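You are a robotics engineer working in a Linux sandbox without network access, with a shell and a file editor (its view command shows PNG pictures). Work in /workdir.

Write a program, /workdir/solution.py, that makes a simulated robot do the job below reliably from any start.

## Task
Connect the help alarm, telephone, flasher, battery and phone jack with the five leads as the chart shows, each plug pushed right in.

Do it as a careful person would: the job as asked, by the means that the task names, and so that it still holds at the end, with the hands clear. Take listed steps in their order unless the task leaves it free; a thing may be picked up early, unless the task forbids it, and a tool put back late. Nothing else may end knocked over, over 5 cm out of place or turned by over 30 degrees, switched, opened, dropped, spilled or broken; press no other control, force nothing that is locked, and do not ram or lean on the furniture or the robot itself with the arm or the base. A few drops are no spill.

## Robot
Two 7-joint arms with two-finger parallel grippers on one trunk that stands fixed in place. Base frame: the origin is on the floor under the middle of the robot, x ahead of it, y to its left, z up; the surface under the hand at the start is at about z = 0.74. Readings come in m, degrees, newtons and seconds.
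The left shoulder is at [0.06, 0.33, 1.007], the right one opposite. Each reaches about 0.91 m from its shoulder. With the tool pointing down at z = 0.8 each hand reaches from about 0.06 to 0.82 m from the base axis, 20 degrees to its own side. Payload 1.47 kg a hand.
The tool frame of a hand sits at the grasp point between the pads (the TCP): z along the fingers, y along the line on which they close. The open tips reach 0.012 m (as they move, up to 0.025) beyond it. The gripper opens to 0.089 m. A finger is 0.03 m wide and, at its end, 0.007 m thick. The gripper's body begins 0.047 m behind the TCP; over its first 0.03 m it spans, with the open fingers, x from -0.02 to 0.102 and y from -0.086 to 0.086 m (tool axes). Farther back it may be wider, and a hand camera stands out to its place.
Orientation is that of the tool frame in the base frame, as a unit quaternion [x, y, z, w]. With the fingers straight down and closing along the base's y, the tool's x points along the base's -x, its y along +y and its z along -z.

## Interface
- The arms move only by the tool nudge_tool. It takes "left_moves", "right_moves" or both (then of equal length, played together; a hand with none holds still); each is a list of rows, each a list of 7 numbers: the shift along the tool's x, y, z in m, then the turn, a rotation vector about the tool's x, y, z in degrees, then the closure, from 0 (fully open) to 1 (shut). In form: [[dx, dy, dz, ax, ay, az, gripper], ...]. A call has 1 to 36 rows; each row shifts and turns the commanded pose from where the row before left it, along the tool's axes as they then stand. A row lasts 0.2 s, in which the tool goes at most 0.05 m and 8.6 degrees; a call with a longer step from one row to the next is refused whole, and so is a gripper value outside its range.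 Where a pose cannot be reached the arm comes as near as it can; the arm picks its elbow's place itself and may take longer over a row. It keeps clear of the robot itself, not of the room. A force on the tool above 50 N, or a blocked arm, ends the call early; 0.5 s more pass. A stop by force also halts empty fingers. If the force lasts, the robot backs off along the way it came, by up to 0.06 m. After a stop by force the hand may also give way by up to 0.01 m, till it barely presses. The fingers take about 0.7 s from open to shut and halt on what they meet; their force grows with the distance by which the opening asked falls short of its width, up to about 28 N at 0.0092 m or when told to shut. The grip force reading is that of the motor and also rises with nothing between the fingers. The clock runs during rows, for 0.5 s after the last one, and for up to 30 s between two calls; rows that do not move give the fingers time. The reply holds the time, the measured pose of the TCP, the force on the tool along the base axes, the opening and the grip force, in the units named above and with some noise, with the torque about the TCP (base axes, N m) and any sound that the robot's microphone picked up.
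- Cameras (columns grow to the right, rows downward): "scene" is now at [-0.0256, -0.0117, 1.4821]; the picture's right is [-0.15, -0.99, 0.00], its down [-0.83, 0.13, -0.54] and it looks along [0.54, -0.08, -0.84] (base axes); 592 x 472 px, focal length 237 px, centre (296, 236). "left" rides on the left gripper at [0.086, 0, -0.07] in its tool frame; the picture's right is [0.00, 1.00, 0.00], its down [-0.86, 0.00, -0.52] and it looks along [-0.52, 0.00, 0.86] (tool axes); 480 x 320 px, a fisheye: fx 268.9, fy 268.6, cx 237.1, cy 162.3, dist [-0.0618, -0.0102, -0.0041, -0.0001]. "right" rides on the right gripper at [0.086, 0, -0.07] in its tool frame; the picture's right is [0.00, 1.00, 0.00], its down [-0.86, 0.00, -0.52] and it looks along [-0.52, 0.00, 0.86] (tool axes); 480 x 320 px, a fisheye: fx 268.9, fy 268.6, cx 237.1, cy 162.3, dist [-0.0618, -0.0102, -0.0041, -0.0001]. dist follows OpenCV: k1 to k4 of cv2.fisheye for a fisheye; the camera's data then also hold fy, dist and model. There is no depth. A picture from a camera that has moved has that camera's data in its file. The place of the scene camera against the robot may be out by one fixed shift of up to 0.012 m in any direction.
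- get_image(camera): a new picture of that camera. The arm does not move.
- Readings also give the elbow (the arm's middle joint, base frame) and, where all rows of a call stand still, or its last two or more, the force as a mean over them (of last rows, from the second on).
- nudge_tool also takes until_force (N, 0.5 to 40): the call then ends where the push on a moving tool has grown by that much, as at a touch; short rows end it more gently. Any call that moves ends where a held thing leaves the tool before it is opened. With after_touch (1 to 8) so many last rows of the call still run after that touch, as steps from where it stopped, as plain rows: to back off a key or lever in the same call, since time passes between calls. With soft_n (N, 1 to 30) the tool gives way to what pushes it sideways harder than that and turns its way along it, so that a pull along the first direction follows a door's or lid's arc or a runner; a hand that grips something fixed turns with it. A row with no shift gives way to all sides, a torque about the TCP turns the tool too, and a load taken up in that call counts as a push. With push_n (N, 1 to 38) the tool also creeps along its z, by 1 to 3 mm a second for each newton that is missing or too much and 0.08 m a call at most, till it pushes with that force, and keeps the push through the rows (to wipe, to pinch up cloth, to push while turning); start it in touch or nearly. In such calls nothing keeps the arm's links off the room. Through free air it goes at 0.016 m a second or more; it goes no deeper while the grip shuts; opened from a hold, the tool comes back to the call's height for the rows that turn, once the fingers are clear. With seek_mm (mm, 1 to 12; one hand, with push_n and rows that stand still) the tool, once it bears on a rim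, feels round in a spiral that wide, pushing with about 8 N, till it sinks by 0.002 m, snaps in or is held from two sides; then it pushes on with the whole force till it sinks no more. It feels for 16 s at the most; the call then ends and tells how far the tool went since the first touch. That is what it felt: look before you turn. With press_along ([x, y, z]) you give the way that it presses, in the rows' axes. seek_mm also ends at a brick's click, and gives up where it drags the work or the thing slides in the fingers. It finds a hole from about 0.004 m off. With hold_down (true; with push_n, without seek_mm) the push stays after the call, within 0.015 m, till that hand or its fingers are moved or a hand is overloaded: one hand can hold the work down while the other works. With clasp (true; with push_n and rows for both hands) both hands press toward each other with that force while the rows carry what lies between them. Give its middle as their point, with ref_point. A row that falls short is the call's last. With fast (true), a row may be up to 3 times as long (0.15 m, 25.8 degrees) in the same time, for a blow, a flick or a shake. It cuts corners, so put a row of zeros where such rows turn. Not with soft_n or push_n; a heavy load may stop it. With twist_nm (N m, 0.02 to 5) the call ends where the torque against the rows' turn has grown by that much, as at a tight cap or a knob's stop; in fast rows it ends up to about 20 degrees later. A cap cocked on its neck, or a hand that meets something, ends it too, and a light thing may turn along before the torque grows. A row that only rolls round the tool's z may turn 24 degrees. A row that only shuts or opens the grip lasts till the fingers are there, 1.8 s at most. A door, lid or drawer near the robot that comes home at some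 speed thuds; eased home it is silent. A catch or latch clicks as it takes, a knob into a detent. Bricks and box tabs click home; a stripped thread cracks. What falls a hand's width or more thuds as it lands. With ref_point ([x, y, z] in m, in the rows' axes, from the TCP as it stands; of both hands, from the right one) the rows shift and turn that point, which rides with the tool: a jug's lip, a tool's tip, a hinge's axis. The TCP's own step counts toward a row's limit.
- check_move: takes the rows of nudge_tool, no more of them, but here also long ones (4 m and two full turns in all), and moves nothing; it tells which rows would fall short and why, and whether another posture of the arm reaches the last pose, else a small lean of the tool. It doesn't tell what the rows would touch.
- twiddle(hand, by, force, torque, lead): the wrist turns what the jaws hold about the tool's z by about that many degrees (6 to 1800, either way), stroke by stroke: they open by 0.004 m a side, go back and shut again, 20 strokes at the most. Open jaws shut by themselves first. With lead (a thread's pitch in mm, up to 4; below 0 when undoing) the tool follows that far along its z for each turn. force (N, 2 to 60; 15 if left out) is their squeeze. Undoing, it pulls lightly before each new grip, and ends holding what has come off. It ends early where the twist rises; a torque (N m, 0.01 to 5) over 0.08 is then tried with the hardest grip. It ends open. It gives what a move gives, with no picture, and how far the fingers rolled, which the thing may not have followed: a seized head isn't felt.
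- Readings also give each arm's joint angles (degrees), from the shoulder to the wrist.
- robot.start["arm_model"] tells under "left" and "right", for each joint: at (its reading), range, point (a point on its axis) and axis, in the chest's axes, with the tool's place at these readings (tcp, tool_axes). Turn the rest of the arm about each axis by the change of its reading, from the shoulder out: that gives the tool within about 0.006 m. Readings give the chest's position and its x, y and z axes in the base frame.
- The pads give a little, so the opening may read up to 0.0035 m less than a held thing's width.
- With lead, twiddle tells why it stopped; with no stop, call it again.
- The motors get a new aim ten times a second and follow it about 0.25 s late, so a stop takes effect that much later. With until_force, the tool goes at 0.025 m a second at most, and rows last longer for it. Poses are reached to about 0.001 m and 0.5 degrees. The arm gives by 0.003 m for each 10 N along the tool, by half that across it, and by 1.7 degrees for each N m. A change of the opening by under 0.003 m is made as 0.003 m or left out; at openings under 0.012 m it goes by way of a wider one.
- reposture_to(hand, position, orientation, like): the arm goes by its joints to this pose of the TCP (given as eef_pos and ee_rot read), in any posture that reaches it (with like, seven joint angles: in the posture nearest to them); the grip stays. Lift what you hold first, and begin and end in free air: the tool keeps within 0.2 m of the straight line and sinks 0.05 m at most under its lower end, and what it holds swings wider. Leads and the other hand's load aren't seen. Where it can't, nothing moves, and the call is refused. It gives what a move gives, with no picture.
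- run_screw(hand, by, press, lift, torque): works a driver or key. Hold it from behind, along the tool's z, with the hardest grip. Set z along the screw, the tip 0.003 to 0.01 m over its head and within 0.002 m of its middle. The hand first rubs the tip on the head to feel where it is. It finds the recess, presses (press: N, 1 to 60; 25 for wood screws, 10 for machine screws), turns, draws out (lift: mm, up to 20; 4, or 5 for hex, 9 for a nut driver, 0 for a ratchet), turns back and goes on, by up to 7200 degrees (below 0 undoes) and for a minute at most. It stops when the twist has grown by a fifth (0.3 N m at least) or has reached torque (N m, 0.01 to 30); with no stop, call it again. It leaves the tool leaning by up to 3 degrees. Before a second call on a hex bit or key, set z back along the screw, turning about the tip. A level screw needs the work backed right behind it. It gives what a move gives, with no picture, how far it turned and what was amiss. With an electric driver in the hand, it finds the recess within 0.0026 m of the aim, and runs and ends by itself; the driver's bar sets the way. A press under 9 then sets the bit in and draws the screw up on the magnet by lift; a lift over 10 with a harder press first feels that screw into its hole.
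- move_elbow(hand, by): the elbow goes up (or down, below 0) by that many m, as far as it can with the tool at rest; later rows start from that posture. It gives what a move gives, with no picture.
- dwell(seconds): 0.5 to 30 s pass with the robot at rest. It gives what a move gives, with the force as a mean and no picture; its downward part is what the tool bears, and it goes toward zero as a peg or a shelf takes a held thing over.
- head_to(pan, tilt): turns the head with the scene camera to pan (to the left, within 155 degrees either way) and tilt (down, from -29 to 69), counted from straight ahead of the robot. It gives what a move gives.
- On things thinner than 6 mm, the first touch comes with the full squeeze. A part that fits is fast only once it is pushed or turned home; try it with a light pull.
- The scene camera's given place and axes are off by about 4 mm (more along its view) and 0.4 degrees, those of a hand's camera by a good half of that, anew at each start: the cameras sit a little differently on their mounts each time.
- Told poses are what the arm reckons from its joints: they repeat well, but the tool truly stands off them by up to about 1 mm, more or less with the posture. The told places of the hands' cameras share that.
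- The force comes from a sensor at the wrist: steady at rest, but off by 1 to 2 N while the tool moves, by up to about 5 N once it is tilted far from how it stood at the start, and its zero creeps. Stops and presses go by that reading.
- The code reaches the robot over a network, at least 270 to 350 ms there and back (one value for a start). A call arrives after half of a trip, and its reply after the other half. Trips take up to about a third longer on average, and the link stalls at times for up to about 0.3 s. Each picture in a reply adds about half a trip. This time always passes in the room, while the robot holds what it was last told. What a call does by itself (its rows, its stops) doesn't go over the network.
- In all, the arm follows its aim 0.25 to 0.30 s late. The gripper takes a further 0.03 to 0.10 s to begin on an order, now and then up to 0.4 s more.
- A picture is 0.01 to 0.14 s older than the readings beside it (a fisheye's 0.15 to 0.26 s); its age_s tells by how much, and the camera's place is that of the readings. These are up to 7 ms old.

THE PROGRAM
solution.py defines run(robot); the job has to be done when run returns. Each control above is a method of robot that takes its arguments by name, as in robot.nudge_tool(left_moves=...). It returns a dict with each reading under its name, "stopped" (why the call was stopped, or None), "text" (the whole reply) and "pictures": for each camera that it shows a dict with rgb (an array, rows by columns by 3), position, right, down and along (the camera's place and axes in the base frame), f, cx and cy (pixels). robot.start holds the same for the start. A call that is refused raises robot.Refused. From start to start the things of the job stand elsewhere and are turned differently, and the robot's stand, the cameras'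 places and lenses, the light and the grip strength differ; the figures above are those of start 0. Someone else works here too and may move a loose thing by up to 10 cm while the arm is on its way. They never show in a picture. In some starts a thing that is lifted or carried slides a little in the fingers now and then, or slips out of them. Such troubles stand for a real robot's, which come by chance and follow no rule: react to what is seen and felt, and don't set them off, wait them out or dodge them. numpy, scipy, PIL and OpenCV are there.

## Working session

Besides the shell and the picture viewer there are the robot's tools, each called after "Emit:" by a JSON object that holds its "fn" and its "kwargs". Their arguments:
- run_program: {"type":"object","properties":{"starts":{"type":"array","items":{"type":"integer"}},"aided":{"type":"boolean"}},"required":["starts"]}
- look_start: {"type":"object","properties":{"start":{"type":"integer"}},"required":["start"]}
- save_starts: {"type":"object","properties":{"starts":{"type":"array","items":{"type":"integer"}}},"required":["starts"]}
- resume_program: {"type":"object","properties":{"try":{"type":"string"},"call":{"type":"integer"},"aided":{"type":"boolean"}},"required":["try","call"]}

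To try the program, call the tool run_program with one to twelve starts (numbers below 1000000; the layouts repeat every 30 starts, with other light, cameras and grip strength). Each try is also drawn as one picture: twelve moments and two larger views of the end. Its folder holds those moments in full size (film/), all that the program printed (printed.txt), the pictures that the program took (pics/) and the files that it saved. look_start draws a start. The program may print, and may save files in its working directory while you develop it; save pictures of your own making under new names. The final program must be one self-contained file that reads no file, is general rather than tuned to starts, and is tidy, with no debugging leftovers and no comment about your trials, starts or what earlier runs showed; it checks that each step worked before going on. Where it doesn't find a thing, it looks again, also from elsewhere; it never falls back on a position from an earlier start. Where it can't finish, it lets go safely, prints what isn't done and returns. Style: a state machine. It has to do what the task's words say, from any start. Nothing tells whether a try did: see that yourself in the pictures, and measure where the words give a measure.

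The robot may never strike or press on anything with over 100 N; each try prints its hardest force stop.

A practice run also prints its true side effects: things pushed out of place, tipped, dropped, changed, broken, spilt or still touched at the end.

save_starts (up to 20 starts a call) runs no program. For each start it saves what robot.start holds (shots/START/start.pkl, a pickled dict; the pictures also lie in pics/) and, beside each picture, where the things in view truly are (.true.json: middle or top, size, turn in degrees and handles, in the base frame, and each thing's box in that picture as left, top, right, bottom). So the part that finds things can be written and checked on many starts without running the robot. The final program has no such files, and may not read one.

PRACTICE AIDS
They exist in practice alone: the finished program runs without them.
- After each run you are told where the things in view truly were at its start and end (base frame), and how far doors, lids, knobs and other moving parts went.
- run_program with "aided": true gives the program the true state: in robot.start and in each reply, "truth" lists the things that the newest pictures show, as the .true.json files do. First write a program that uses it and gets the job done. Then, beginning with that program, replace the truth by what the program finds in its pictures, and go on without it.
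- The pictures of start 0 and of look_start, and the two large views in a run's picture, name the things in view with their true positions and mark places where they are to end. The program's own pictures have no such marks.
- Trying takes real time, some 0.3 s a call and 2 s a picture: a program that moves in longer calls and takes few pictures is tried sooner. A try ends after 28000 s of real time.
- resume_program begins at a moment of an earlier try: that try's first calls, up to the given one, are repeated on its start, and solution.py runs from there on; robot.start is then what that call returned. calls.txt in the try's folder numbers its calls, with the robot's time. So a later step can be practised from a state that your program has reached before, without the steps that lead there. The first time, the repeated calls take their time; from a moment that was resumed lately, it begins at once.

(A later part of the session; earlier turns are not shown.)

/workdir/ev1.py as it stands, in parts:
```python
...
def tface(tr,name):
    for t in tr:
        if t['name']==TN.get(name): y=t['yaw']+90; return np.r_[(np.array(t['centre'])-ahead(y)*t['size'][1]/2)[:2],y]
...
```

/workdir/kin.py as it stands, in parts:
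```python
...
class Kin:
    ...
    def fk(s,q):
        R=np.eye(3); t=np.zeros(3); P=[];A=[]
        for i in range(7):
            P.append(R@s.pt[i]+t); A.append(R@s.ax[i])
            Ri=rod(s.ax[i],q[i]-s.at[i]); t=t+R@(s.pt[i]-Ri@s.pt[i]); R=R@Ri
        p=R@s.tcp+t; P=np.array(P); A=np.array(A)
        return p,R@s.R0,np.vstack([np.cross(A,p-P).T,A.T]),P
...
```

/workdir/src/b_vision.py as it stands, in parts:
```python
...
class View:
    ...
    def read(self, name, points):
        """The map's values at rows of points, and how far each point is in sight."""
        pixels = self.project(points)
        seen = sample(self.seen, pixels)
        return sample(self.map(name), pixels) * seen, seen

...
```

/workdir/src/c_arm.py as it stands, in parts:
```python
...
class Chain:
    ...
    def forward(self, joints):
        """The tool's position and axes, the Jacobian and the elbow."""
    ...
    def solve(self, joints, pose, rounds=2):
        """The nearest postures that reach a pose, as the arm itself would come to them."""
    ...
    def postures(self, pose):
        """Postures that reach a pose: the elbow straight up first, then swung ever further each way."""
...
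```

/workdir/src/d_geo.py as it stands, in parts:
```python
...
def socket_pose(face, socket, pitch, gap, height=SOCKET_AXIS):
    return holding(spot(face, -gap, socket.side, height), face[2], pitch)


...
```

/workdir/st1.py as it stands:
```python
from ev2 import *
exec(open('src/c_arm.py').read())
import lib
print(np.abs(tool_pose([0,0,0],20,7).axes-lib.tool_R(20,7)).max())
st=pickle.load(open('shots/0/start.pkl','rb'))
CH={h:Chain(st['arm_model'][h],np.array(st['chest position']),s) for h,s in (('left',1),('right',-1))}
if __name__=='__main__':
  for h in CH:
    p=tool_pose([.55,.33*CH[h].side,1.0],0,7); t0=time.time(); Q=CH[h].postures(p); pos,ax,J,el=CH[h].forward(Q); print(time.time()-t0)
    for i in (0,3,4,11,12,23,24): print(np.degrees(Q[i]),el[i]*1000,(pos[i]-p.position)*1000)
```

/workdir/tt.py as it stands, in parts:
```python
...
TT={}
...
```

```bash
cd /workdir && cat src/b_vision.py
```

```text
# --------------------------------------------------------------------------- seeing

CAMERA_PLACE = np.array([0.0853, 0.0001, -0.0711])
CAMERA_AXES = np.array([[0, -0.8561, -0.5168], [1, 0, 0], [0, -0.5168, 0.8561]])

# Outline of an open finger in the tool frame (mm): ends of each edge, and a point inside it.
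FINGER_EDGES = [
    ((10.9, 44.4, 9.7), (-10.5, 44.4, 9.6), 8), ((-14.0, 44.4, 5.0), (-14.0, 44.4, -20.8), 10),
    ((15, 53.0, -11.4), (15, 53.1, -25.6), 7), ((15, 52.1, 5.9), (15, 52.1, -3.3), 4),
    ((15, 47.0, 9.9), (15, 49.5, 9.7), 3), ((15, 63.2, -43.0), (15, 67.3, -47.2), 4),
    ((15, 56.5, -30.9), (15, 58.5, -31.2), 3),
]
FINGER_MIDDLE = (6, 44.4, -8)
LINK_MIDDLE = (15, 56, -44)


def fisheye(picture, rays):
    """Pixels at which a hand camera sees rays given in its own axes."""
    radius = np.hypot(rays[..., 0], rays[..., 1]) + 1e-9
    angle = np.minimum(np.arctan2(radius, rays[..., 2]), 1.35)
    square = angle * angle
    k1, k2, k3, k4 = picture["dist"]
    scale = angle * (1 + square * (k1 + square * (k2 + square * (k3 + square * k4)))) / radius
    return np.stack([picture["cx"] + picture["f"] * scale * rays[..., 0],
                     picture["cy"] + picture["fy"] * scale * rays[..., 1]], -1)


def sample(image, pixels):
    """Values of a float image at an array (rows, columns, 2) of pixels; zero outside it."""
    pixels = pixels.astype(np.float32)
    return np.vstack([cv2.remap(image, pixels[i:i + 20000], None, cv2.INTER_LINEAR)
                      for i in range(0, len(pixels), 20000)])


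def blur(image, sigma):
    return cv2.GaussianBlur(image.astype(np.float32), (0, 0), sigma)


def camera_mount(picture):
    """Where the camera truly sits in the tool frame, from the outline of the open fingers."""
    def pixels(points):
        return fisheye(picture, (points - CAMERA_PLACE) @ CAMERA_AXES)

    points, normals = [], []
    for start, end, count in FINGER_EDGES:
        for mirror in np.array([[1e-3, 1e-3, 1e-3], [1e-3, -1e-3, 1e-3]]):
            edge = np.linspace(start, end, count) * mirror
            along = pixels(edge[-1]) - pixels(edge[0])
            normal = along[::-1] * [1, -1] / np.linalg.norm(along)
            inside = pixels(mirror * (LINK_MIDDLE if start[2] < -30 else FINGER_MIDDLE))
            points.append(edge)
            normals += [normal * np.sign((pixels(edge).mean(0) - inside) @ normal)] * count
    points, normals = np.vstack(points), np.array(normals)
    grey = blur(np.sqrt(picture["rgb"].mean(2)), 1.0)
    best = np.zeros(4)      # the camera's shift, and how far blur has swollen the outline
    for step, reach in ((1e-3, 11), (4e-4, 2), (1.5e-4, 2), (5e-5, 2)):
        steps = np.arange(-reach, reach + 1) * step
        tries = best + lattice(steps, steps, steps, steps * 1000 if reach == 2 else [0])
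        outline = pixels(points - tries[:, None, :3]) + normals * tries[:, None, 3:]
        contrast = sample(grey, outline + 1.5 * normals) - sample(grey, outline - 1.5 * normals)
        scores = np.tanh(contrast / 4).mean(1)
        best = tries[scores.argmax()]
    return CAMERA_PLACE + best[:3], scores.max()


def finger_reach(opening):
    """How far the finger tips stand beyond the TCP."""
    return np.interp(opening, [0.03, 0.053, 0.072, 0.089], [0.025, 0.022, 0.018, 0.012])


class View:
    """A hand camera's picture with its true place, turned into maps that patterns are read from."""

    def __init__(self, picture, tcp, mount, opening):
        self.picture = picture
        self.axes = np.array([picture["right"], picture["down"], picture["along"]], float).T
        tool = self.axes @ CAMERA_AXES.T
        self.position = tcp + tool @ mount
        rows, columns = np.indices(picture["rgb"].shape[:2])
        self.seen = (np.hypot(columns - picture["cx"], rows - picture["cy"]) < 243).astype(np.float32)
        tip, half = finger_reach(opening), opening / 2
        for side in (-1, 1):
            pad = lattice([-0.016, 0.016], [half - 0.0005, half + 0.010], [tip - 0.04, tip])
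            link = np.vstack([lattice([-0.016, 0.016], [half + 0.001, half + 0.020], [tip - 0.039]),
                              lattice([-0.016, 0.020], [0.008 + half / 2, 0.050 + half / 1.5], [-0.047])])
            for part in (pad, link):
                self.hide(tcp + (part * [1, side, 1]) @ tool.T)
        self.tone = self.against_wood()
        self.maps = {}

    def against_wood(self):
        """Brightness, warmth and greenness of each pixel against those of the wood near it."""
        red, green, blue = np.log(blur(self.picture["rgb"], 0.7) + 4).transpose(2, 0, 1)
        tone = np.dstack([(red + green + blue) / 3, red - blue, green - (red + blue) / 2])
        wood = np.array([4.3, 0.73, 0.08])
        for reach in ((1.2, 0.28, 0.09), (0.8, 0.15, 0.06), (0.8, 0.15, 0.06)):
            bare = (np.abs(tone - wood) < reach).all(2) & (self.seen > 0)
            if bare.any():
                wood = np.median(tone[bare], 0)
        near = (blur(tone * bare[..., None], 18) + 0.03 * wood) / (blur(bare, 18) + 0.03)[..., None]
        return (tone - near).astype(np.float32)

    def project(self, points):
        return fisheye(self.picture, (points - self.position) @ self.axes)

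    def sharpness(self, points):
        """1 for points near the camera and the picture's middle, falling to 0 where small things blur."""
        radius = np.linalg.norm(self.project(points) - (self.picture["cx"], self.picture["cy"]), axis=-1)
        return ramp(radius, 215, 130) * ramp(np.linalg.norm(points - self.position, axis=-1), 0.55, 0.33)

    def hide(self, corners):
        """Leave out what the convex body with these corners covers."""
        ends = np.array([(a, b) for a in corners for b in corners])
        edges = np.linspace(ends[:, 0], ends[:, 1], 7).reshape(-1, 3)
        if (((edges - self.position) @ self.axes)[:, 2] > 0).any():
            cv2.fillConvexPoly(self.seen, cv2.convexHull(np.round(self.project(edges)).astype(np.int32)), 0)

    def map(self, name):
        """For each pixel, how well (0 to 1) it answers to the name."""
        if name not in self.maps:
            self.maps[name] = self.make_map(name).astype(np.float32)
        return self.maps[name]

    def make_map(self, name):
        if name.startswith("not "):
            return 1 - self.map(name[4:])
        if name in SHADES:
            return np.prod([ramp(self.tone[..., part], *limits) for part, *limits in SHADES[name]], 0)
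        if name == "wood":
            bright, warm, green = self.tone.transpose(2, 0, 1)
            tint = np.maximum(np.hypot(warm, 1.5 * green), -warm - 0.4 * bright)
            return ramp(tint, 0.38, 0.12) * ramp(bright, -1.0, -0.55)
        if name.endswith(" tint"):
            full = np.array(TINTS[name[:-5]]) * (1, 1.5)
            tint = self.tone[..., 1:] * (1, 1.5)
            share = tint @ full / (full @ full)
            return ramp(share, 0.15, 0.85) * ramp(np.linalg.norm(tint - share[..., None] * full, axis=2), 0.6, 0.3)
        if name == "keys":
            return ramp(blur(self.map("dark print"), 5), 0.08, 0.25) * self.map("not wood")
        grey = blur(self.picture["rgb"].mean(2), 0.7)
        disc = cv2.getStructuringElement(cv2.MORPH_ELLIPSE, (19, 19))
        if name == "dark print":
            ground = cv2.morphologyEx(grey, cv2.MORPH_CLOSE, disc)
            return ramp((ground - grey) / (ground + 10), 0.04, 0.6)
        ground = cv2.morphologyEx(grey, cv2.MORPH_OPEN, disc)
        return ramp((grey - ground) / (ground + 25), 0.06, 0.8)

    def read(self, name, points):
        """The map's values at rows of points, and how far each point is in sight."""
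        pixels = self.project(points)
        seen = sample(self.seen, pixels)
        return sample(self.map(name), pixels) * seen, seen

    def score(self, pattern, poses, needed=0.7):
        """How well a pattern fits at each pose; a part of it that is mostly out of sight counts less."""
        total = 0
        for name, points, weight in pattern:
            values, seen = self.read(name, place(poses, points))
            total = total + weight * values.sum(1) / np.maximum(seen.sum(1), needed * len(points))
        return total

    def refine(self, pattern, pose, levels, needed=0.7):
        """Climb to the best fit near a pose; each level gives a shift, a turn and their multiples."""
        for shift, turn, count in levels:
            steps = np.arange(-count, count + 1)
            moves = lattice(steps * shift, steps * shift, steps * turn)
            poses = np.column_stack([place(pose, moves)[:, :2], pose[2] + moves[:, 2]])
            scores = self.score(pattern, poses, needed)
            pose = poses[scores.argmax()]
        return pose, scores.max()


# --------------------------------------------------------------------------- finding devices

def on_face(sides, heights):
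    return lattice([0], sides, heights)


def oval(side, width, height, square):
    """Points on an outline round a socket's middle."""
    angles = np.radians(np.arange(0, 360, 22.5))
    rim = np.column_stack([np.cos(angles), np.sin(angles)])
    if square:
        rim /= np.abs(rim).max(1, keepdims=True)
    rim = rim * (width / 2, height / 2) + (side, SOCKET_AXIS)
    return np.column_stack([np.zeros(len(rim)), rim])


def socket_pattern(device, sockets, weight):
    """Dark holes in a light face, or light rings on a dark one."""
    def outlines(*margins):
        return np.vstack([oval(s.side, s.kind.hole[0] + 2 * m, s.kind.hole[1] + 2 * m, s.kind.keyed)
                          for s in sockets for m in margins])

    if device.shade == "charcoal":
        return [("light print", outlines(0.0006), 2 * weight),
                ("light print", outlines(-0.002, 0.003), -2 * weight)]
    return [("dark print", outlines(-0.0007), weight), ("dark print", outlines(0.0012), -weight)]


def face_pattern(device, margin, taken=()):
    """A device's front: its colour over the wood, its lettering and its free sockets."""
    ink = "light print" if device.shade == "charcoal" else "dark print"
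    half = device.width / 2 - margin - 0.002
    sides = span(-half, half, device.width / 24)
    words = [(0.0, *device.title)] + [(s.side, s.label, *device.labels) for s in device.sockets.values()]
    letters, borders = [], []
    for side, width, foot, head in words:
        across = span(side - width / 2 + 0.001, side + width / 2 - 0.001, 0.002 + margin / 2)
        upright = span(foot + 0.001, head - 0.001, 0.003)
        letters.append(on_face(across, upright))
        borders += [on_face(across, [foot - 0.003]), on_face(across[::2], [head + 0.003]),
                    on_face([side - width / 2 - 0.003, side + width / 2 + 0.003], np.repeat(upright, 2))]
    pattern = [("wood", on_face(sides, [device.foot - margin]), 0.5),
               ("not wood", on_face(sides, [device.foot + margin]), 0.5),
               (ink, np.vstack(letters), 1.5), (ink, np.vstack(borders), -1.5)]
    free = [socket for label, socket in device.sockets.items() if label not in taken]
    return pattern + (socket_pattern(device, free, 1.0) if free else [])


def block_pattern(device):
    """A face of the right shade and width that stands on the wood, with the device's mark on top."""
    half = device.width / 2
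    sides = np.linspace(-half + 0.006, half - 0.006, 8)
    shade, forward, left, height = device.mark
    return [("wood", on_face(sides, [-0.012]), 0.5),
            (device.shade, on_face(sides, [0.014, 0.026, 0.063]), 1.0),
            ("wood", on_face([-half - 0.011, half + 0.011], [0.0, 0.008]), 0.3),
            (shade, lattice(np.linspace(*forward, 3), np.linspace(*left, 4), [height]), 0.7)]


def box(pose, forward, left, height):
    return place(pose, lattice(forward, left, height))


def device_box(name, pose, margin=0.0):
    device = DEVICES[name]
    half = device.width / 2 + margin + (0 if device.loose else 0.018)
    return box(pose, [-margin, device.depth], [-half, half], [0, device.height])


def fit_face(view, name, pose, taken=(), needed=0.7):
    """The exact pose of a face that is known to within a centimetre, and the fit's score."""
    device = DEVICES[name]
    pose, _ = view.refine(face_pattern(device, 0.005, taken), pose, [(0.003, 2.5, 4), (0.0015, 1.2, 2)], needed)
    return view.refine(face_pattern(device, 0.002, taken), pose,
                       [(0.0008, 0.6, 3), (0.0003, 0.3, 2), (0.00012, 0.12, 2)], needed)


def find_face(view, name, taken=()):
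    """Search a whole view for a device's face; gives its pose and a score (over 3 if it is plain)."""
    device = DEVICES[name]
    cells = lattice(span(0.30, 0.95, 0.006), span(-0.70, 0.70, 0.007), [0])
    scores = view.score([("wood", on_face([-0.01, 0.01], [-0.012]), 0.5),
                         (device.shade, on_face([-0.012, 0.012], [0.014, 0.026]), 0.5)], cells)
    cells = cells[np.argsort(-scores)[:2000]]
    poses = (cells[:, None] + lattice([0], [0], span(-56, 56, 7))).reshape(-1, 3)
    block = block_pattern(device)
    scores = view.score(block, poses)
    finds = []
    for _ in range(3):
        guess = poses[scores.argmax()]
        scores[np.linalg.norm(poses[:, :2] - guess[:2], axis=1) < 0.015] = -1
        pose, score = fit_face(view, name, guess, taken)
        finds.append((pose, 0.7 * score + view.score(block, pose[None])[0]))
    return max(finds, key=lambda find: find[1])


# --------------------------------------------------------------------------- finding plugs

def on_plug(forward, left):
    return lattice(forward, left, [PLUG_AXIS])


def plug_pattern(colour):
    """A thick stretch of the lead's colour with the thin boot and cord on one end only."""
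    other = "not " + colour
    cord = lattice(span(-0.044, -0.026, 0.003), [0], [0.004])
    beyond = span(0.020, 0.030, 0.005) + (0.011 if colour == "grey" else 0)
    return [(colour, on_plug(span(-0.011, 0.011, 0.0037), [-0.004, 0, 0.004]), 0.30),
            (colour, on_plug([-0.021, -0.017], [0]), 0.08),
            ("not wood", cord, 0.14),
            (other, on_plug(span(-0.010, 0.010, 0.005), [-0.013, 0.013]), 0.18),
            (other, on_plug([-0.030, -0.025, -0.020], [-0.0075, 0.0075]), 0.12),
            (other, on_plug(beyond, [-0.003, 0, 0.003]), 0.10),
            ("wood", on_plug([-0.03, 0, 0.03], [-0.022, 0.022]), 0.08)]


def outline_pattern(colour, view, pose):
    """Points just inside and just outside the outline that a plug's body shows in this view."""
    kind = kind_of(colour)
    slope = np.abs(local(pose, view.position)) / (view.position[2] - TABLE - PLUG_AXIS)
    end = BODY / 2 + PLUG_AXIS * slope[0] * (1 if kind.keyed else 0.6)
    half = kind.width / 2 + PLUG_AXIS * slope[1] if kind.keyed else PLUG_AXIS * np.hypot(1, slope[1])

    def ring(margin):
        points = [on_plug(span(-0.011, 0.011, 0.002), [-half - margin, half + margin]),
                  on_plug([-end - margin] * 3, [-0.0055, 0.0055]),
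                  on_plug(span(-0.024, -0.018, 0.002), [-0.003 - margin, 0.003 + margin])]
        if colour != "grey":
            points.append(on_plug([end + margin], span(-0.005, 0.005, 0.002)))
        return np.vstack(points)

    return [(f"{colour} tint", ring(-0.001), 0.5), (f"not {colour} tint", ring(0.001), 0.5)]


def plug_score(view, colour, pose):
    """From 0 to 1: how surely a plug of this colour lies at the pose."""
    def share(name, forward, left):
        return view.score([(name, on_plug(forward, left), 1.0)], pose[None], 0.8)[0]

    body = span(-0.010, 0.010, 0.002)
    thick = min(share(colour, body, [-0.0035, 0, 0.0035]) + 0.1, share(f"{colour} tint", body, [-0.0045, 0.0045]))
    corded = share("not wood", span(-0.034, -0.024, 0.002), [0])
    on_table = min(share("wood", span(-0.04, 0.01, 0.01), side * span(0.018, 0.04, 0.007)) for side in (-1, 1))
    gates = ramp(thick, 0.4, 0.75) * ramp(corded, 0.1, 0.5) * ramp(on_table, 0.1, 0.4)
    return gates * view.score(plug_pattern(colour), pose[None], 0.9)[0]


def find_plugs(view, colour):
    """Poses of the plugs of a colour that lie in a view, each with its score, the best first."""
    xs, ys = span(0.15, 0.90, 0.003), span(-0.70, 0.70, 0.003)
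    cells = lattice(xs, ys, [TABLE + PLUG_AXIS]).reshape(len(xs), len(ys), 3)
    thick = blur(view.read(colour, cells)[0], 1.3) * ramp(blur(view.read("wood", cells)[0], 6), 0.1, 0.4)
    thick *= view.sharpness(cells) > 0
    found = []
    for _ in range(7):
        row, column = np.unravel_index(thick.argmax(), thick.shape)
        if thick[row, column] < 0.4:
            break
        cv2.circle(thick, (int(column), int(row)), 5, 0, -1)
        steps = span(-0.012, 0.012, 0.003)
        poses = lattice(xs[row] + steps, ys[column] + steps, np.arange(-180, 180, 12))
        pose = poses[view.score(plug_pattern(colour), poses, 0.9).argmax()]
        pose, _ = view.refine(outline_pattern(colour, view, pose), pose,
                              [(0.0012, 3, 3), (0.0005, 1.2, 2), (0.0002, 0.5, 2)])
        found.append((pose, plug_score(view, colour, pose) * (0.8 + 0.2 * view.sharpness(spot(pose)))))
    return apart(found)


def apart(found):
    """The best of each group of finds that are the same plug."""
    kept = []
    for pose, score in sorted(found, key=lambda find: -find[1]):
        if all((np.abs(local(other, pose)) > (0.03, 0.009)).any() for other, _ in kept):
            kept.append((pose, score))
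    return kept
```

```bash
cd /workdir; cat solution.py; cat ev2.py data.py ev1.py; time python3 st2.py
```

```text
import numpy as np, pickle, time
from scipy.spatial.transform import Rotation as Rot
np.set_printoptions(suppress=True,precision=4,linewidth=200)
def Rz(d): return Rot.from_euler('z',d,degrees=True).as_matrix()
def tool_R(yaw,pitch):
    t=np.radians(pitch)
    return Rz(yaw)@np.array([[-np.cos(t),0,np.sin(t)],[0,1,0],[-np.sin(t),0,-np.cos(t)]])
def fwd(y): return np.array([np.cos(np.radians(y)),np.sin(np.radians(y)),0])
def lft(y): return fwd(y+90)
UP=np.array([0,0,1.])
class B:
    def __init__(s,robot):
        s.r=robot; s.last=robot.start; s.g={'left':0,'right':0}; s.log=[]
        s.cmd={h:s.pose(h) for h in s.g}
    def pose(s,h):
        return np.array(s.last[h+'_eef_pos']),Rot.from_quat(s.last[h+'_ee_rot']).as_matrix()
    def rows(s,h,p,R,g=None,step=0.04,ang=7,start=None):
        p0,R0=start or s.cmd[h]
        if g is not None: s.g[h]=g
        rv=Rot.from_matrix(R0.T@R).as_rotvec()
        n=int(max(1,np.ceil(np.linalg.norm(p-p0)/step),np.ceil(np.degrees(np.linalg.norm(rv))/ang)))
        out=[]
        for i in range(n):
            Ri=R0@Rot.from_rotvec(rv*i/n).as_matrix()
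            out.append([float(x) for x in [*(Ri.T@(p-p0)/n),*np.degrees(rv/n),s.g[h]]])
        return out
    def call(s,name,**k):
        r=getattr(s.r,name)(**k)
        if 'left_eef_pos' in r: s.last=r
        s.log.append((name,k,r))
        if r.get('stopped'): print('  STOP',r.get('stopped'))
        ex=[l for l in r['text'].split('\n') if not l.startswith(('t:','left_','right_','chest','head','left joints','right joints','taken','stops so far','stopped in','hardest'))]
        if ex: print('  TEXT',ex)
        return r
    def show(s,h,tag=''):
        r=s.last
        print(len(s.log),tag,'cmd',s.cmd[h][0],'got',r[h+'_eef_pos'],'F',r.get(h+'_mean force',r[h+'_contact_force']),'T',r[h+'_wrist_torque'],'w',r[h+'_width'],r[h+'_finger_force'],'t',r['t'])
    def move(s,h,p,R=None,g=None,step=0.04,still=0,tag='',**k):
        if R is None: R=s.cmd[h][1]
        rows=s.rows(h,np.array(p),R,g,step)+[[0]*6+[s.g[h]]]*still
        r=s.call('nudge_tool',**{h+'_moves':rows},**k)
        s.cmd[h]=s.pose(h) if (r['stopped'] or 'push_n' in k) else (np.array(p,float),R)
        s.show(h,tag)
        return r
    def by(s,h,d,**k): return s.move(h,s.cmd[h][0]+np.array(d),**k)
    def grip(s,h,g): return s.by(h,[0,0,0],g=g,still=2,tag='grip')
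    def pic(s,h): return s.call('get_image',camera=h)
    def truth(s,name):
        for t in s.log[-1][2].get('truth',[]):
            if name in t['name']: print('   ',t['name'],t['centre'],t.get('yaw'),t.get('tilt'))
    def save(s,n='log.pkl'): pickle.dump(s.log,open(n,'wb'))
import numpy as np
from scipy.spatial.transform import Rotation as Rot
def rod(a,t):
    K=np.array([[0,-a[2],a[1]],[a[2],0,-a[0]],[-a[1],a[0],0]]); return np.eye(3)+np.sin(t)*K+(1-np.cos(t))*K@K
class Kin:
    def __init__(s,start,h):
        m=start['arm_model'][h]; c=np.array(start['chest position'])
        s.at=np.radians(m['at']); s.lim=np.radians(m['range']); s.pt=np.array(m['point'])+c; s.ax=np.array(m['axis']); s.ax/=np.linalg.norm(s.ax,axis=1)[:,None]
        s.tcp=np.array(m['tcp'])+c; s.R0=np.array(m['tool_axes']).T
    def fk(s,q):
        R=np.eye(3); t=np.zeros(3); P=[];A=[]
        for i in range(7):
            P.append(R@s.pt[i]+t); A.append(R@s.ax[i])
            Ri=rod(s.ax[i],q[i]-s.at[i]); t=t+R@(s.pt[i]-Ri@s.pt[i]); R=R@Ri
        p=R@s.tcp+t; P=np.array(P); A=np.array(A)
        return p,R@s.R0,np.vstack([np.cross(A,p-P).T,A.T]),P
    def track(s,q,p,R,n=20,W=np.ones(7)):
        p0,R0,_,_=s.fk(q); rv=Rot.from_matrix(R@R0.T).as_rotvec()
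        for i in list(range(1,n+1))+[n,n]:
            pc,Rc,J,_=s.fk(q)
            e=np.r_[p0+(p-p0)*i/n-pc,Rot.from_matrix(Rot.from_rotvec(rv*i/n).as_matrix()@R0@Rc.T).as_rotvec()]
            q=q+W*(J.T@np.linalg.solve((J*W)@J.T+1e-6*np.eye(6),e))
        return q
def run(robot):
    b=B(robot)
    K={h:Kin(robot.start,h) for h in ('left','right')}
    def both(T):
        R={h:b.rows(h,np.array(p),Rm) for h,(p,Rm) in T.items()}
        n=max(len(r) for r in R.values())+2
        b.call('nudge_tool',**{h+'_moves':r+[[0]*7]*(n-len(r)) for h,r in R.items()})
        for h in T: b.cmd[h]=b.pose(h)
    t0=time.time()
    A={'left':([0.50,0.19,1.0],tool_R(8,20)),'right':([0.50,-0.19,1.0],tool_R(-8,20))}
    for h in ('right','left'):
        p,R=A[h]; s=1 if h=='left' else -1
        q=K[h].track(np.radians([20,-15,0,135,0,45,-150]),np.array(p),R)
        if abs(b.last[h+'_joint angles'][6]-np.degrees(q[6]))>90 or h=='right':
            r=b.call('reposture_to',hand=h,position=p,orientation=list(Rot.from_matrix(R).as_quat()),like=list(np.degrees(q)))
            print(h,np.degrees(q),r[h+'_joint angles'],r[h+'_eef_pos'],r['t']); b.cmd[h]=b.pose(h)
    both(A)
    b.pic('left'); b.pic('right'); b.pic('scene')
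    both({'left':([0.46,0.19,0.97],tool_R(8,0)),'right':([0.46,-0.19,0.97],tool_R(-8,0))})
    b.pic('left'); b.pic('right')
    both({'left':([0.50,0.25,0.92],tool_R(12,15)),'right':([0.50,-0.10,0.92],tool_R(-8,15))})
    b.pic('left'); b.pic('right')
    b.log.insert(0,('start',{},robot.start))
    b.save(); print('real',time.time()-t0)
from ev1 import *
TT=pickle.load(open('tt.pkl','rb')); F=pickle.load(open('faces009.pkl','rb'))
OFF={'grey':-.0015,'blue':-.0015,'red':0,'black':0,'yellow':-.002}
def tplugs(tr,c): return [np.r_[(np.array(t['centre'])+ahead(t['yaw']+90)*OFF[c])[:2],t['yaw']+90] for t in tr if t['name']==c+' plug']
if __name__=='__main__':
  E={c:[] for c in CHART}; t0=time.time()
  for d in D:
    if d['pose']=='A': continue
    v=mk(d)
    for n,p in F[d['s']].items(): v.hide(device_box(n,p,.002))
    for c in CHART:
        T=tplugs(TT[d['s']%30][c+' plug'],c); fo=find_plugs(v,c); hit=set()
        for p,sc in fo:
            i=np.argmin([np.linalg.norm(p[:2]-t[:2]) for t in T]); t=T[i]; e=np.r_[local(t,p)*1000,wrap(p[2]-t[2])]
            if np.abs(e[:2]).max()<8 and abs(e[2])<20: E[c].append([*e,sc]); hit.add(i)
            elif sc>.45: print('false',d['s'],d['h'],d['pose'],c,'%.2f'%sc,p*[1000,1000,1],e,v.project(spot(p)))
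        for i,t in enumerate(T):
            if i not in hit and v.read(c,place(t[None],on_plug([-.035,0,.03],[-.02,.02])))[1].min()>.5 and v.sharpness(spot(t))>.1: print('miss',d['s'],d['h'],d['pose'],c,v.project(spot(t)))
  for c,e in E.items(): e=np.array(e); print(c,len(e),e.mean(0)[:3],e.std(0)[:3],np.abs(e).max(0)[:3],np.percentile(e[:,3],[0,3,10,25,50])*100)
  print(time.time()-t0)
import pickle, glob, numpy as np
from cam import *
from scipy.spatial.transform import Rotation as Rot
np.set_printoptions(suppress=True,precision=3,linewidth=170)
SEG,T,KEY=pickle.load(open('cal.pkl','rb'))
NOMP=np.array([.0853,.0001,-.0711])
def pics009():
    out=[]
    for d in sorted(glob.glob('runs/009_*')):
        s=int(d.split('start')[1]); L=pickle.load(open(d+'/log.pkl','rb')); last=L[0][2]; tr={}
        for n,k,r in L:
            for t in r.get('truth',[]): tr[(t['name'],tuple(t['centre']))]=t
        i=0
        for n,k,r in L:
            if 'left_eef_pos' in r: last=r
            if n=='get_image' and k['camera']!='scene':
                h=k['camera']; R=Rot.from_quat(last[h+'_ee_rot']).as_matrix(); p=np.array(last[h+'_eef_pos'])
                t=np.median([x for x,kk in zip(T,KEY) if kk==(s,h)],0)[:3]
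                pic=dict(r['pictures'][h]); pic['position']=p+R@(NOMP+t)
                out.append(dict(s=s,h=h,pose='ABC'[i//2],cam=Cam(pic),truth=list(tr.values()),p=p,R=R,pic=pic)); i+=1
    return out
RM=np.array([[0,-.8561,-.5168],[1,0,0],[0,-.5168,.8561]])
def calcam(f,s,h):
    c=load(f); R=c.R@RM.T; t=np.median([x for x,kk in zip(T,KEY) if kk==(s,h)],0)[:3]
    told={'left':[.0853,.0001,-.0712],'right':[.0852,.0005,-.0702]}[h]
    c.p=c.p+R@(NOMP+t-told); return c
exec(open('src/a_head.py').read()+open('src/b_vision.py').read())
import data, time, pickle, sys
np.set_printoptions(suppress=True,precision=1,linewidth=170)
D=data.pics009(); TN={'help alarm':'help alarm unit','telephone':'big button telephone','battery':'backup power pack'}
def tface(tr,name):
    for t in tr:
        if t['name']==TN.get(name): y=t['yaw']+90; return np.r_[(np.array(t['centre'])-ahead(y)*t['size'][1]/2)[:2],y]
def mk(d):
    return View(d['pic'],d['p'],d['R'].T@(d['pic']['position']-d['p']),.089)
if __name__=='__main__':
  t0=time.time(); out={}
  for s in sorted(set(d['s'] for d in D)):
    V=[mk(d) for d in D if d['s']==s and d['pose']=='A']; tr=[d for d in D if d['s']==s][0]['truth']; got={}; line=str(s)
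    for name in DEVICES:
        r=[find_face(v,name) for v in V]; p,sc=max(r,key=lambda x:x[1]); got[name]=p; [v.hide(device_box(name,p)) for v in V]; t=tface(tr,name)
        line+=' | %s %.2f %.2f '%(name[:4],r[0][1],r[1][1])+(str(np.r_[local(t,p)*1000,p[2]-t[2]]) if t is not None else str(p*[1000,1000,1]))
    print(line); out[s]=got
  print(time.time()-t0); pickle.dump(out,open('faces009.pkl','wb'))
2.220446049250313e-16
31 0.0 0.6 H0.0 H0.0 | red l0r0 l0r0 l0-- l0-- | bla ---- --r1 ---- --r1 | blu ---- l1r0 l4-- l1r0 | gre l0r0 l0r0 ---- ---- | yel ---- ---- --r1 --r1 
32 0.5 0.2 H0.0 H0.0 | red --r0 l0r0 --r0 l0r0 | bla l0r1 l0r1 ---- ---- | blu ---- ---- ---- l3-- | gre l1r0 l0r0 ---- ---- | yel l0-- l0-- l0r2 l0r3 
33 0.8 0.0 Hinf Hinf | red l0r0 l0r0 l0r0 l0r0 | bla --r0 --r0 ---- ---- | blu ---- ---- l1-- l1-- | gre l3-- l1-- l1-- ---- | yel l0r0 l0r1 --r1 --r2 
34 0.8 0.2 Hinf Hinf | red l0r0 l0r0 l0r0 l0r0 | bla --r0 --r1 ---- ---- | blu ---- ---- ---- ---- | gre l1r0 l0r0 ---- ---- | yel l0r0 l0r0 ---- ---- 
35 0.3 0.8 H0.0 H0.0 | red l0r0 l0r0 --r1 --r1 | bla ---- ---- ---- ---- | blu ---- ---- l3-- l3-- | gre l0r0 l0r0 ---- ---- | yel ---- ---- --r1 --r1 
36 0.8 0.2 H0.0 H0.0 | red l0r0 l0r0 l0r0 l0r0 | bla l0-- l0-- --r2 --r1 | blu ---- l1r0 ---- ---- | gre --r0 l0r0 l2-- ---- | yel l0-- ---- --r1 ---- 
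41 0.0 0.7 H0.1 H0.0 | red l0r0 l0r1 ---- ---- | bla --r1 --r1 --r1 --r1 | blu l0-- l0r0 l0-- l0r0 | gre l0r0 l0r0 ---- ---- | yel l0-- ---- --r2 --r2 
49 0.8 0.0 Hinf Hinf | red l1r0 l1r0 l1r0 l0r0 | bla --r0 --r0 ---- ---- | blu ---- ---- l1-- l1-- | gre ---- ---- l0-- l1-- | yel l0r0 l0r0 --r1 --r1 
51 0.8 0.0 Hinf Hinf | red l0r0 l0r0 --r0 --r0 | bla --r0 --r1 ---- ---- | blu ---- ---- l1-- l1-- | gre l1-- l0-- l2-- ---- | yel l2r0 --r0 --r2 --r2 
56 0.1 0.9 H0.0 H0.0 | red l0r1 l0-- ---- --r2 | bla --r1 --r1 --r1 --r1 | blu l0r0 l0r0 l1r0 l1r0 | gre l0r0 l0r0 ---- ---- | yel --r1 ---- --r3 --r1 
57 0.6 0.3 H0.0 H0.0 | red l0-- l0r0 l0-- l0r0 | bla --r0 l1r0 --r2 --r2 | blu ---- ---- ---- l2-- | gre l1-- l0-- l2-- ---- | yel l0r0 l0-- l0r1 l0r3 
58 0.0 1.0 Hinf H0.0 | red l0r0 l0r0 --r1 --r1 | bla --r2 --r2 ---- ---- | blu l0-- l0-- l0-- l0-- | gre l0r0 l0r0 ---- ---- | yel --r0 --r0 ---- --r3 
27.767902612686157
real	0m28.315s
user	0m28.277s
sys	0m0.108s
```

View /workdir/start0/pics/000_scene.png

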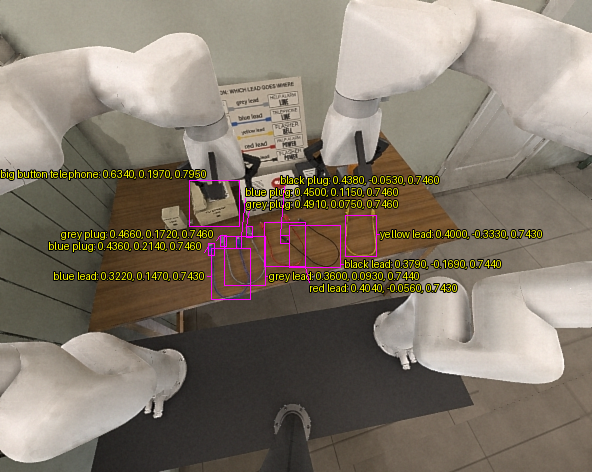

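```bash
cd /workdir && cat > st3.py <<'E'
from st1 import *
exec(open('src/d_geo.py').read())
print(np.degrees(CH['left'].limits).T, np.degrees(CH['right'].limits).T)
for s in (32,34):
  f=F[s]; print(s,{k:(v*[1000,1000,1]) for k,v in f.items()})
  for dv,lab,h in (('phone jack','LINE','left'),('flasher','POWER','right')):
    p=socket_pose(f[dv],DEVICES[dv].sockets[lab],7,0)
    Q=CH[h].postures(p); pos,ax,J,el=CH[h].forward(Q)
    print(dv,p.position*1000)
    for i in [31,23,19,15,11,7,3,0,4,8,12,16,20,24,32]: print(i,np.degrees(Q[i]),el[i]*1000,'%.1f'%np.linalg.norm((pos[i]-p.position)*1000))
E
python3 st3.py
```

```text
2.220446049250313e-16
[[-175. -116. -175.   -3. -175.  -95. -175.]
 [ 175.  118.  175.  181.  175.  178.  175.]] [[-175. -116. -175.   -3. -175.  -95. -175.]
 [ 175.  118.  175.  181.  175.  178.  175.]]
32 {'help alarm': array([513.1236, 138.0203,   4.08  ]), 'battery': array([535.9823, -61.3592,   9.56  ]), 'flasher': array([ 539.7218, -219.7338,    3.82  ]), 'telephone': array([477.6462, 346.6171,   7.36  ]), 'phone jack': array([487.7253, 497.0076,   2.46  ])}
phone jack [465.8106 496.0661 797.1417]
31 [ 55.5464  41.0716 -78.5005 135.7909  64.3846  47.6341 114.4375] [ 215.8262  193.9002 1221.0966] 0.0
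23 [ 45.8409  22.8942 -66.4401 138.2518  44.8508  33.2011 126.5637] [ 187.4333  267.9091 1268.8324] 0.0
19 [ 37.5738  16.9416 -58.144  139.3417  35.0916  29.1765 133.3553] [ 175.8993  297.139  1279.2858] 0.0
15 [ 27.2249  13.041  -48.144  140.103   26.7947  26.8369 139.2943] [ 167.0547  318.93   1284.613 ] 0.0
11 [ 15.5824  10.6737 -36.9528 140.5764  20.2129  25.5345 144.0654] [ 160.4906  334.7612 1287.2335] 0.0
7 [  3.3184   9.302  -25.1327 140.8656  14.9214  24.7884 147.9237] [ 155.4212  346.8115 1288.5377] 0.0
3 [ -9.214    8.5767 -13.0211 141.0455  10.3943  24.3416 151.2343] [ 151.1871  356.7737 1289.1682] 0.0
0 [-21.8489   8.3223  -0.7975 141.1566   6.2108  24.0738 154.2986] [ 147.3259  365.7883 1289.3894] 0.0
4 [-34.4882   8.4801  11.4139 141.2102   2.0054  23.9446 157.3812] [ 143.4753  374.714  1289.2813] 0.0
8 [-47.0374   9.0859  23.494  141.2064  -2.5693  23.9544 160.7358] [ 139.2799  384.374  1288.7948] 0.0
12 [-59.3338  10.2807  35.2469 141.1169  -7.9616  24.1705 164.6884] [ 134.2806  395.7946 1287.7199] 0.0
16 [-71.0325  12.3489  46.3041 140.875  -14.7402  24.768  169.6487] [ 127.817   410.4057 1285.5427] 0.0
20 [-81.4811  15.7137  56.058  140.3627 -23.403   26.1121 175.9569] [ 119.0503  429.9078 1281.1923] 0.0
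24 [-89.9554  20.7678  64.0011 139.4725 -33.7901  28.7533 183.4255] [ 107.3304  455.3478 1272.8882] 0.0
32 [-100.7111   36.5016   75.5605  136.9047  -55.5767   39.8171  198.1491] [  75.6587  521.0142 1234.8387] 0.0
flasher [ 519.701  -249.1329  797.1417]
31 [  81.2612   38.0264  -71.1019  131.1449   56.6878   42.0362 -212.8249] [ 138.539  -145.8978 1227.5027] 0.0
23 [  68.199    23.2978  -56.2862  133.5501   36.4374   30.9728 -199.6642] [ 153.5097 -213.773  1264.7554] 0.0
19 [  58.9505   18.7505  -47.105   134.4366   26.9654   28.1396 -192.9926] [ 158.9653 -240.1581 1273.1327] 0.0
15 [  48.3435   15.7275  -36.8345  135.0209   18.673    26.5036 -187.0321] [ 163.1695 -261.3574 1277.8093] 0.0
11 [  36.8807   13.8455  -25.7983  135.3623   11.5411   25.6201 -181.8556] [ 166.4903 -278.6425 1280.3433] 0.0
7 [  24.9581   12.795   -14.3149  135.5325    5.2574   25.1992 -177.2741] [ 169.2663 -293.4399 1281.6259] 0.0
3 [  12.829    12.3883   -2.6163  135.5782   -0.5584   25.0909 -173.0264] [ 171.7579 -306.982  1282.0933] 0.0
0 [   0.6649   12.5507    9.1246  135.5195   -6.2793   25.2431 -168.8482] [ 174.1598 -320.3201 1281.9013] 0.0
4 [ -11.3849   13.3179   20.7654  135.3431  -12.241    25.6835 -164.5028] [ 176.675  -334.473  1280.9793] 0.0
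8 [ -23.1131   14.8261   32.1044  135.0219  -18.8356   26.5237 -159.7171] [ 179.4647 -350.6109 1279.0325] 0.0
12 [ -34.199    17.3478   42.8775  134.4947  -26.4132   28.001  -154.2671] [ 182.7348 -370.1667 1275.368 ] 0.0
16 [ -44.1654   21.2737   52.7449  133.6966  -35.1655   30.5144 -148.0838] [ 186.6519 -394.6992 1268.6705] 0.0
20 [ -52.4935   27.0069   61.4318  132.6227  -44.8604   34.579  -141.4762] [ 191.2476 -425.1983 1256.8157] 0.0
24 [ -58.8667   34.7522   68.8948  131.4004  -54.7912   40.6058 -135.1642] [ 196.3596 -460.9243 1237.1262] 0.0
32 [ -66.0385   55.2311   80.8388  129.3559  -72.5621   58.1495 -126.1364] [ 207.1109 -533.2651 1167.3802] 0.0
34 {'help alarm': array([660.4835,   5.504 ,  -7.12  ]), 'battery': array([ 632.0019, -189.258 ,   -4.8   ]), 'flasher': array([ 594.2798, -345.8189,   -6.84  ]), 'telephone': array([660.3406, 217.7916,   9.06  ]), 'phone jack': array([682.1361, 368.6346,  -6.64  ])}
phone jack [660.3483 371.1709 797.1417]
31 [ 50.9523  72.6579 -79.8016  97.3917  79.3226  73.669  128.8233] [ 278.0913  143.2366 1085.5553] 0.0
23 [ 44.4247  54.8388 -62.0736  98.7777  60.4217  57.2131 134.1375] [ 273.6744  185.58   1155.7072] 0.0
19 [ 38.833   47.6685 -52.4755  99.7761  50.5549  50.7058 138.475 ] [ 271.6315  213.1356 1180.7431] 0.0
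15 [ 31.8406  41.9807 -42.4356 100.8012  40.6087  45.6154 143.6323] [ 269.6638  241.5255 1198.9583] 0.0
11 [ 23.7261  37.7818 -32.0636 101.719   30.7592  41.8954 149.3061] [ 267.7548  269.1491 1211.3807] 0.0
7 [ 14.8113  34.9453 -21.4708 102.4377  21.0952  39.3756 155.2503] [ 265.8924  295.4402 1219.2526] 0.0
3 [  5.399   33.3155 -10.7537 102.9092  11.6012  37.8724 161.3203] [ 264.0573  320.5502 1223.5846] 0.0
0 [ -4.2427  32.7654   0.0012 103.1262   2.1858  37.255  167.4578] [ 262.1716  344.9837 1225.0359] 0.1
4 [-13.8748  33.2862  10.7201 103.0367  -7.271   37.4846 173.6419] [ 260.326   369.4005 1223.6892] 0.0
8 [-23.2548  34.8748  21.3256 102.6781 -16.8917  38.5979 179.8591] [ 258.3326  394.4174 1219.4873] 0.0
12 [-32.1282  37.6451  31.7478 102.0437 -26.7495  40.7236 186.0398] [ 256.1891  420.5419 1211.8095] 0.0
16 [-40.2138  41.7411  41.9172 101.1704 -36.8374  44.0465 192.0265] [ 253.8811  447.9406 1199.6993] 0.0
20 [-47.2166  47.2882  51.7614 100.1436 -47.0423  48.7478 197.5566] [ 251.4822  476.1278 1181.9601] 0.0
24 [-52.8752  54.2993  61.2074  99.0988 -57.164   54.9014 202.3042] [ 249.2181  503.6596 1157.5469] 0.0
32 [-59.6675  71.8706  78.7982  97.5336 -76.4597  70.8853 208.4419] [ 246.7009  547.018  1088.6031] 0.0
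flasher [ 569.1663 -371.0072  797.1417]
31 [ 64.4915  59.1984 -78.0675 119.8967  72.2596  60.5922 137.3548] [ 217.1347 -119.9302 1147.8798] 0.0
23 [ 56.3308  39.9736 -63.7479 121.8486  54.1267  43.8593 145.8092] [ 213.4043 -184.6177 1216.7909] 0.0
19 [ 49.6526  32.7376 -55.3571 123.0036  44.3296  38.0043 151.6815] [ 211.7496 -218.0563 1237.4904] 0.0
15 [ 41.38    27.3051 -46.1389 124.0425  34.6641  33.8957 157.9852] [ 210.1213 -248.1726 1250.8354] 0.0
11 [ 31.8385  23.4826 -36.1893 124.8525  25.5384  31.2146 164.2276] [ 208.545  -274.23   1259.0194] 0.0
7 [ 21.404   20.9673 -25.6662 125.4099  17.0976  29.5765 170.1549] [ 207.0463 -296.7655 1263.8343] 0.0
3 [ 10.4147  19.4859 -14.7545 125.7397   9.2518  28.6759 175.7412] [ 205.6145 -316.8092 1266.4504] 0.0
0 [ -0.8616  18.8498  -3.6263 125.8777   1.7851  28.3246 181.0904] [ 204.1869 -335.4648 1267.525 ] 0.0
4 [-12.202   18.9894   7.5513 125.8308  -5.5886  28.442  186.3822] [ 202.7557 -353.7825 1267.2864] 0.0
8 [-23.4099  19.9108  18.6383 125.6067 -13.1354  29.0475 191.7773] [ 201.1777 -372.8031 1265.7106] 0.0
12 [-34.2518  21.7395  29.4693 125.1793 -21.1211  30.2595 197.432 ] [ 199.3605 -393.6027 1262.3979] 0.0
16 [-44.4326  24.6995  39.8629 124.5174 -29.7353  32.3116 203.419 ] [ 197.1628 -417.2928 1256.5213] 0.0
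20 [-53.5876  29.0925  49.6326 123.6104 -39.0019  35.55   209.6429] [ 194.4374 -444.8043 1246.6665] 0.0
24 [-61.3332  35.2073  58.6253 122.5134 -48.6839  40.3597 215.7597] [ 191.1294 -476.3083 1230.808 ] 0.0
32 [-71.6469  52.6847  74.0293 120.3699 -67.4152  55.2747 225.5505] [ 184.0964 -543.6109 1173.2868] 0.0
```

```bash
cd /workdir && cat > st4.py <<'E'
from st1 import *
exec(open('src/d_geo.py').read())
np.set_printoptions(suppress=True,precision=1,linewidth=170)
import kin
K=kin.Kin(st,'left') if hasattr(kin,'Kin') else None
q=np.zeros(7); p,R,J,P=K.fk(q); print(P*1000,J[3:].T,p*1000,R)
f=F[34]
p=socket_pose(f['phone jack'],DEVICES['phone jack'].sockets['LINE'],7,0)
Q=CH['left'].postures(p)
for i in (0,11,19):
    q=Q[i]; print(np.degrees(q)); print((K.fk(q)[3]*1000).ravel())
    q2=q+np.radians([0,0,0,0,-180,0,-180]); q2[5]=-q[5]
    q2=CH['left'].solve(q2[None],p,30)[0]; print('flip',np.degrees(q2),np.linalg.norm(K.fk(q2)[0]-p.position)); print((K.fk(q2)[3]*1000).ravel())
E
python3 st4.py
```

```text
2.220446049250313e-16
[[  60.   330.  1007.1]
 [  60.   330.  1007.1]
 [  60.   330.  1300.1]
 [ 112.5  330.  1300.1]
 [  35.   330.  1642.5]
 [  35.   330.  1642.5]
 [ -41.   330.  1739.5]] [[ 0.  0. -1.]
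 [ 0.  1.  0.]
 [-0.  0. -1.]
 [-0.  1. -0.]
 [-0.  0. -1.]
 [-0.  1. -0.]
 [ 0. -0. -1.]] [ -41.   330.  1889.3] [[-1.  0. -0.]
 [-0. -1.  0.]
 [-0.  0.  1.]]
[ -4.2  32.8   0.  103.1   2.2  37.3 167.5]
[  60.   330.  1007.1   60.   330.  1007.1  218.1  341.7 1253.5  262.2  345.  1225.   555.4  366.8 1033.1  555.4  366.8 1033.1  642.2  373.3  945.9]
flip [  -4.    75.9   -3.8   23.  -174.7  -74.3  -12.4] 0.0003455275605352194
[  60.   330.  1007.1   60.   330.  1007.1  343.6  349.6 1078.3  356.   354.  1027.4  705.1  382.4 1051.1  705.1  382.4 1051.1  641.9  373.3  945.8]
[ 23.7  37.8 -32.1 101.7  30.8  41.9 149.3]
[  60.   330.  1007.1   60.   330.  1007.1  224.3  257.8 1238.7  267.8  269.1 1211.4  561.6  343.6 1034.1  561.6  343.6 1034.1  642.2  373.3  945.8]
flip [   1.8   75.4  -35.4   28.3 -142.9  -74.7  -21.4] 2.2887833992611187e-16
[  60.   330.  1007.1   60.   330.  1007.1  343.4  320.9 1081.   355.1  350.9 1039.5  703.4  394.2 1050.7  703.4  394.2 1050.7  642.2  373.3  945.8]
[ 38.8  47.7 -52.5  99.8  50.6  50.7 138.5]
[  60.   330.  1007.1   60.   330.  1007.1  228.7  194.2 1204.4  271.6  213.1 1180.7  568.6  331.1 1035.2  568.6  331.1 1035.2  642.2  373.3  945.8]
flip [   6.    77.   -54.1   32.4 -124.2  -77.1  -27.1] 1.2863743655007717e-15
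[  60.   330.  1007.1   60.   330.  1007.1  343.9  300.  1073.2  355.2  341.6 1043.2  701.2  401.3 1050.3  701.2  401.3 1050.3  642.2  373.3  945.8]
```

```bash
cd /workdir && cat tt.py; cat > st5.py <<'E'
from st1 import *
for s in range(30):
    line='%2d '%s
    for n in ('telephone','help alarm','battery'):
        t=TT[s].get(TN[n]); line+=(str(tface(t,n)*[1000,1000,1]) if t else '-')+' '
    print(line,[k for k in TT[s] if 'plug' not in k and 'lead' not in k and k not in TN.values()])
E
python3 st5.py
```

```text
import pickle,glob,json,numpy as np
TT={}
def add(s,tr):
    for t in tr:
        L=TT.setdefault(s%30,{}).setdefault(t['name'],[])
        if all(np.linalg.norm(np.array(t['centre'])-u['centre'])>.004 for u in L): L.append(t)
for s in range(30):
    for f in glob.glob(f'shots/{s}/pics/*.true.json'):
        tr=json.load(open(f)); add(s,tr if isinstance(tr,list) else tr['things'])
for d in glob.glob('runs/009_*'):
    for n,k,r in pickle.load(open(d+'/log.pkl','rb')): add(int(d.split('start')[1]),r.get('truth',[]))
pickle.dump(TT,open('tt.pkl','wb'))
for n in ('help alarm unit','big button telephone','backup power pack'): print(n,[s for s in range(30) if n not in TT[s]])
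print([ (s,sum(len(v) for k,v in TT[s].items() if 'plug' in k)) for s in range(30)])
2.220446049250313e-16
 0 [560.6389 181.4066  12.    ] - -  []
 1 [523.9222 221.1287  13.    ] - [ 584.7482 -176.6329   12.    ]  []
 2 [478.559  347.8598   7.    ] [515.1583 139.4658   4.    ] [535.2154 -62.8919  10.    ]  []
 3 [724.9054 233.6728 -16.    ] - [ 637.9849 -172.4852   -9.    ]  []
 4 [662.9234 216.2674   9.    ] - [ 633.3044 -189.0275   -5.    ]  []
 5 [620.0114 250.6911   1.    ] - [ 647.9849 -170.5148    9.    ]  []
 6 [590.4109 248.1604   6.    ] - [ 581.0487 -153.792     2.    ]  []
 7 - - [ 630.1949 -189.4195   -4.    ]  []
 8 [569.378  254.6893  11.    ] - -  []
 9 - - -  []
10 - - [ 645.0487 -147.208    -2.    ]  []
11 [554.0457 148.3825   2.    ] [559.0891 -58.4018   3.    ] [ 565.0487 -257.792     2.    ]  []
12 - [689.2148  -6.1768 -15.    ] -  []
13 - - -  []
14 [563.4109 200.1604   6.    ] - -  []
15 - - [ 579. -230.    0.]  []
16 - - [ 587. -253.    0.]  []
17 - - -  []
18 - - [ 591.7786 -122.8662   -8.    ]  []
19 [739.9222 234.8713 -13.    ] - [ 633.4698 -164.7353  -11.    ]  []
20 [538.4109 226.1604   6.    ] - -  []
21 - - [ 644.7786 -193.8662   -8.    ]  []
22 [574.1028 261.9252  -3.    ] - -  []
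23 - - [ 506.1096 -237.1869    3.    ]  []
24 [614.0114 186.3089  -1.    ] - -  []
25 - - [ 555.5963 -235.2505   -7.    ]  []
26 [558.4109 130.8396  -6.    ] [572.0891 -79.5982  -3.    ] [ 528.0487 -282.208    -2.    ]  []
27 [515.9222 423.1287  13.    ] [590.1813 212.9139  18.    ] -  []
28 [646.6389 258.4066  12.    ] - [ 724.0504 -141.9961   13.    ]  []
29 - - [583.2154 -76.8919  10.    ]  []
```

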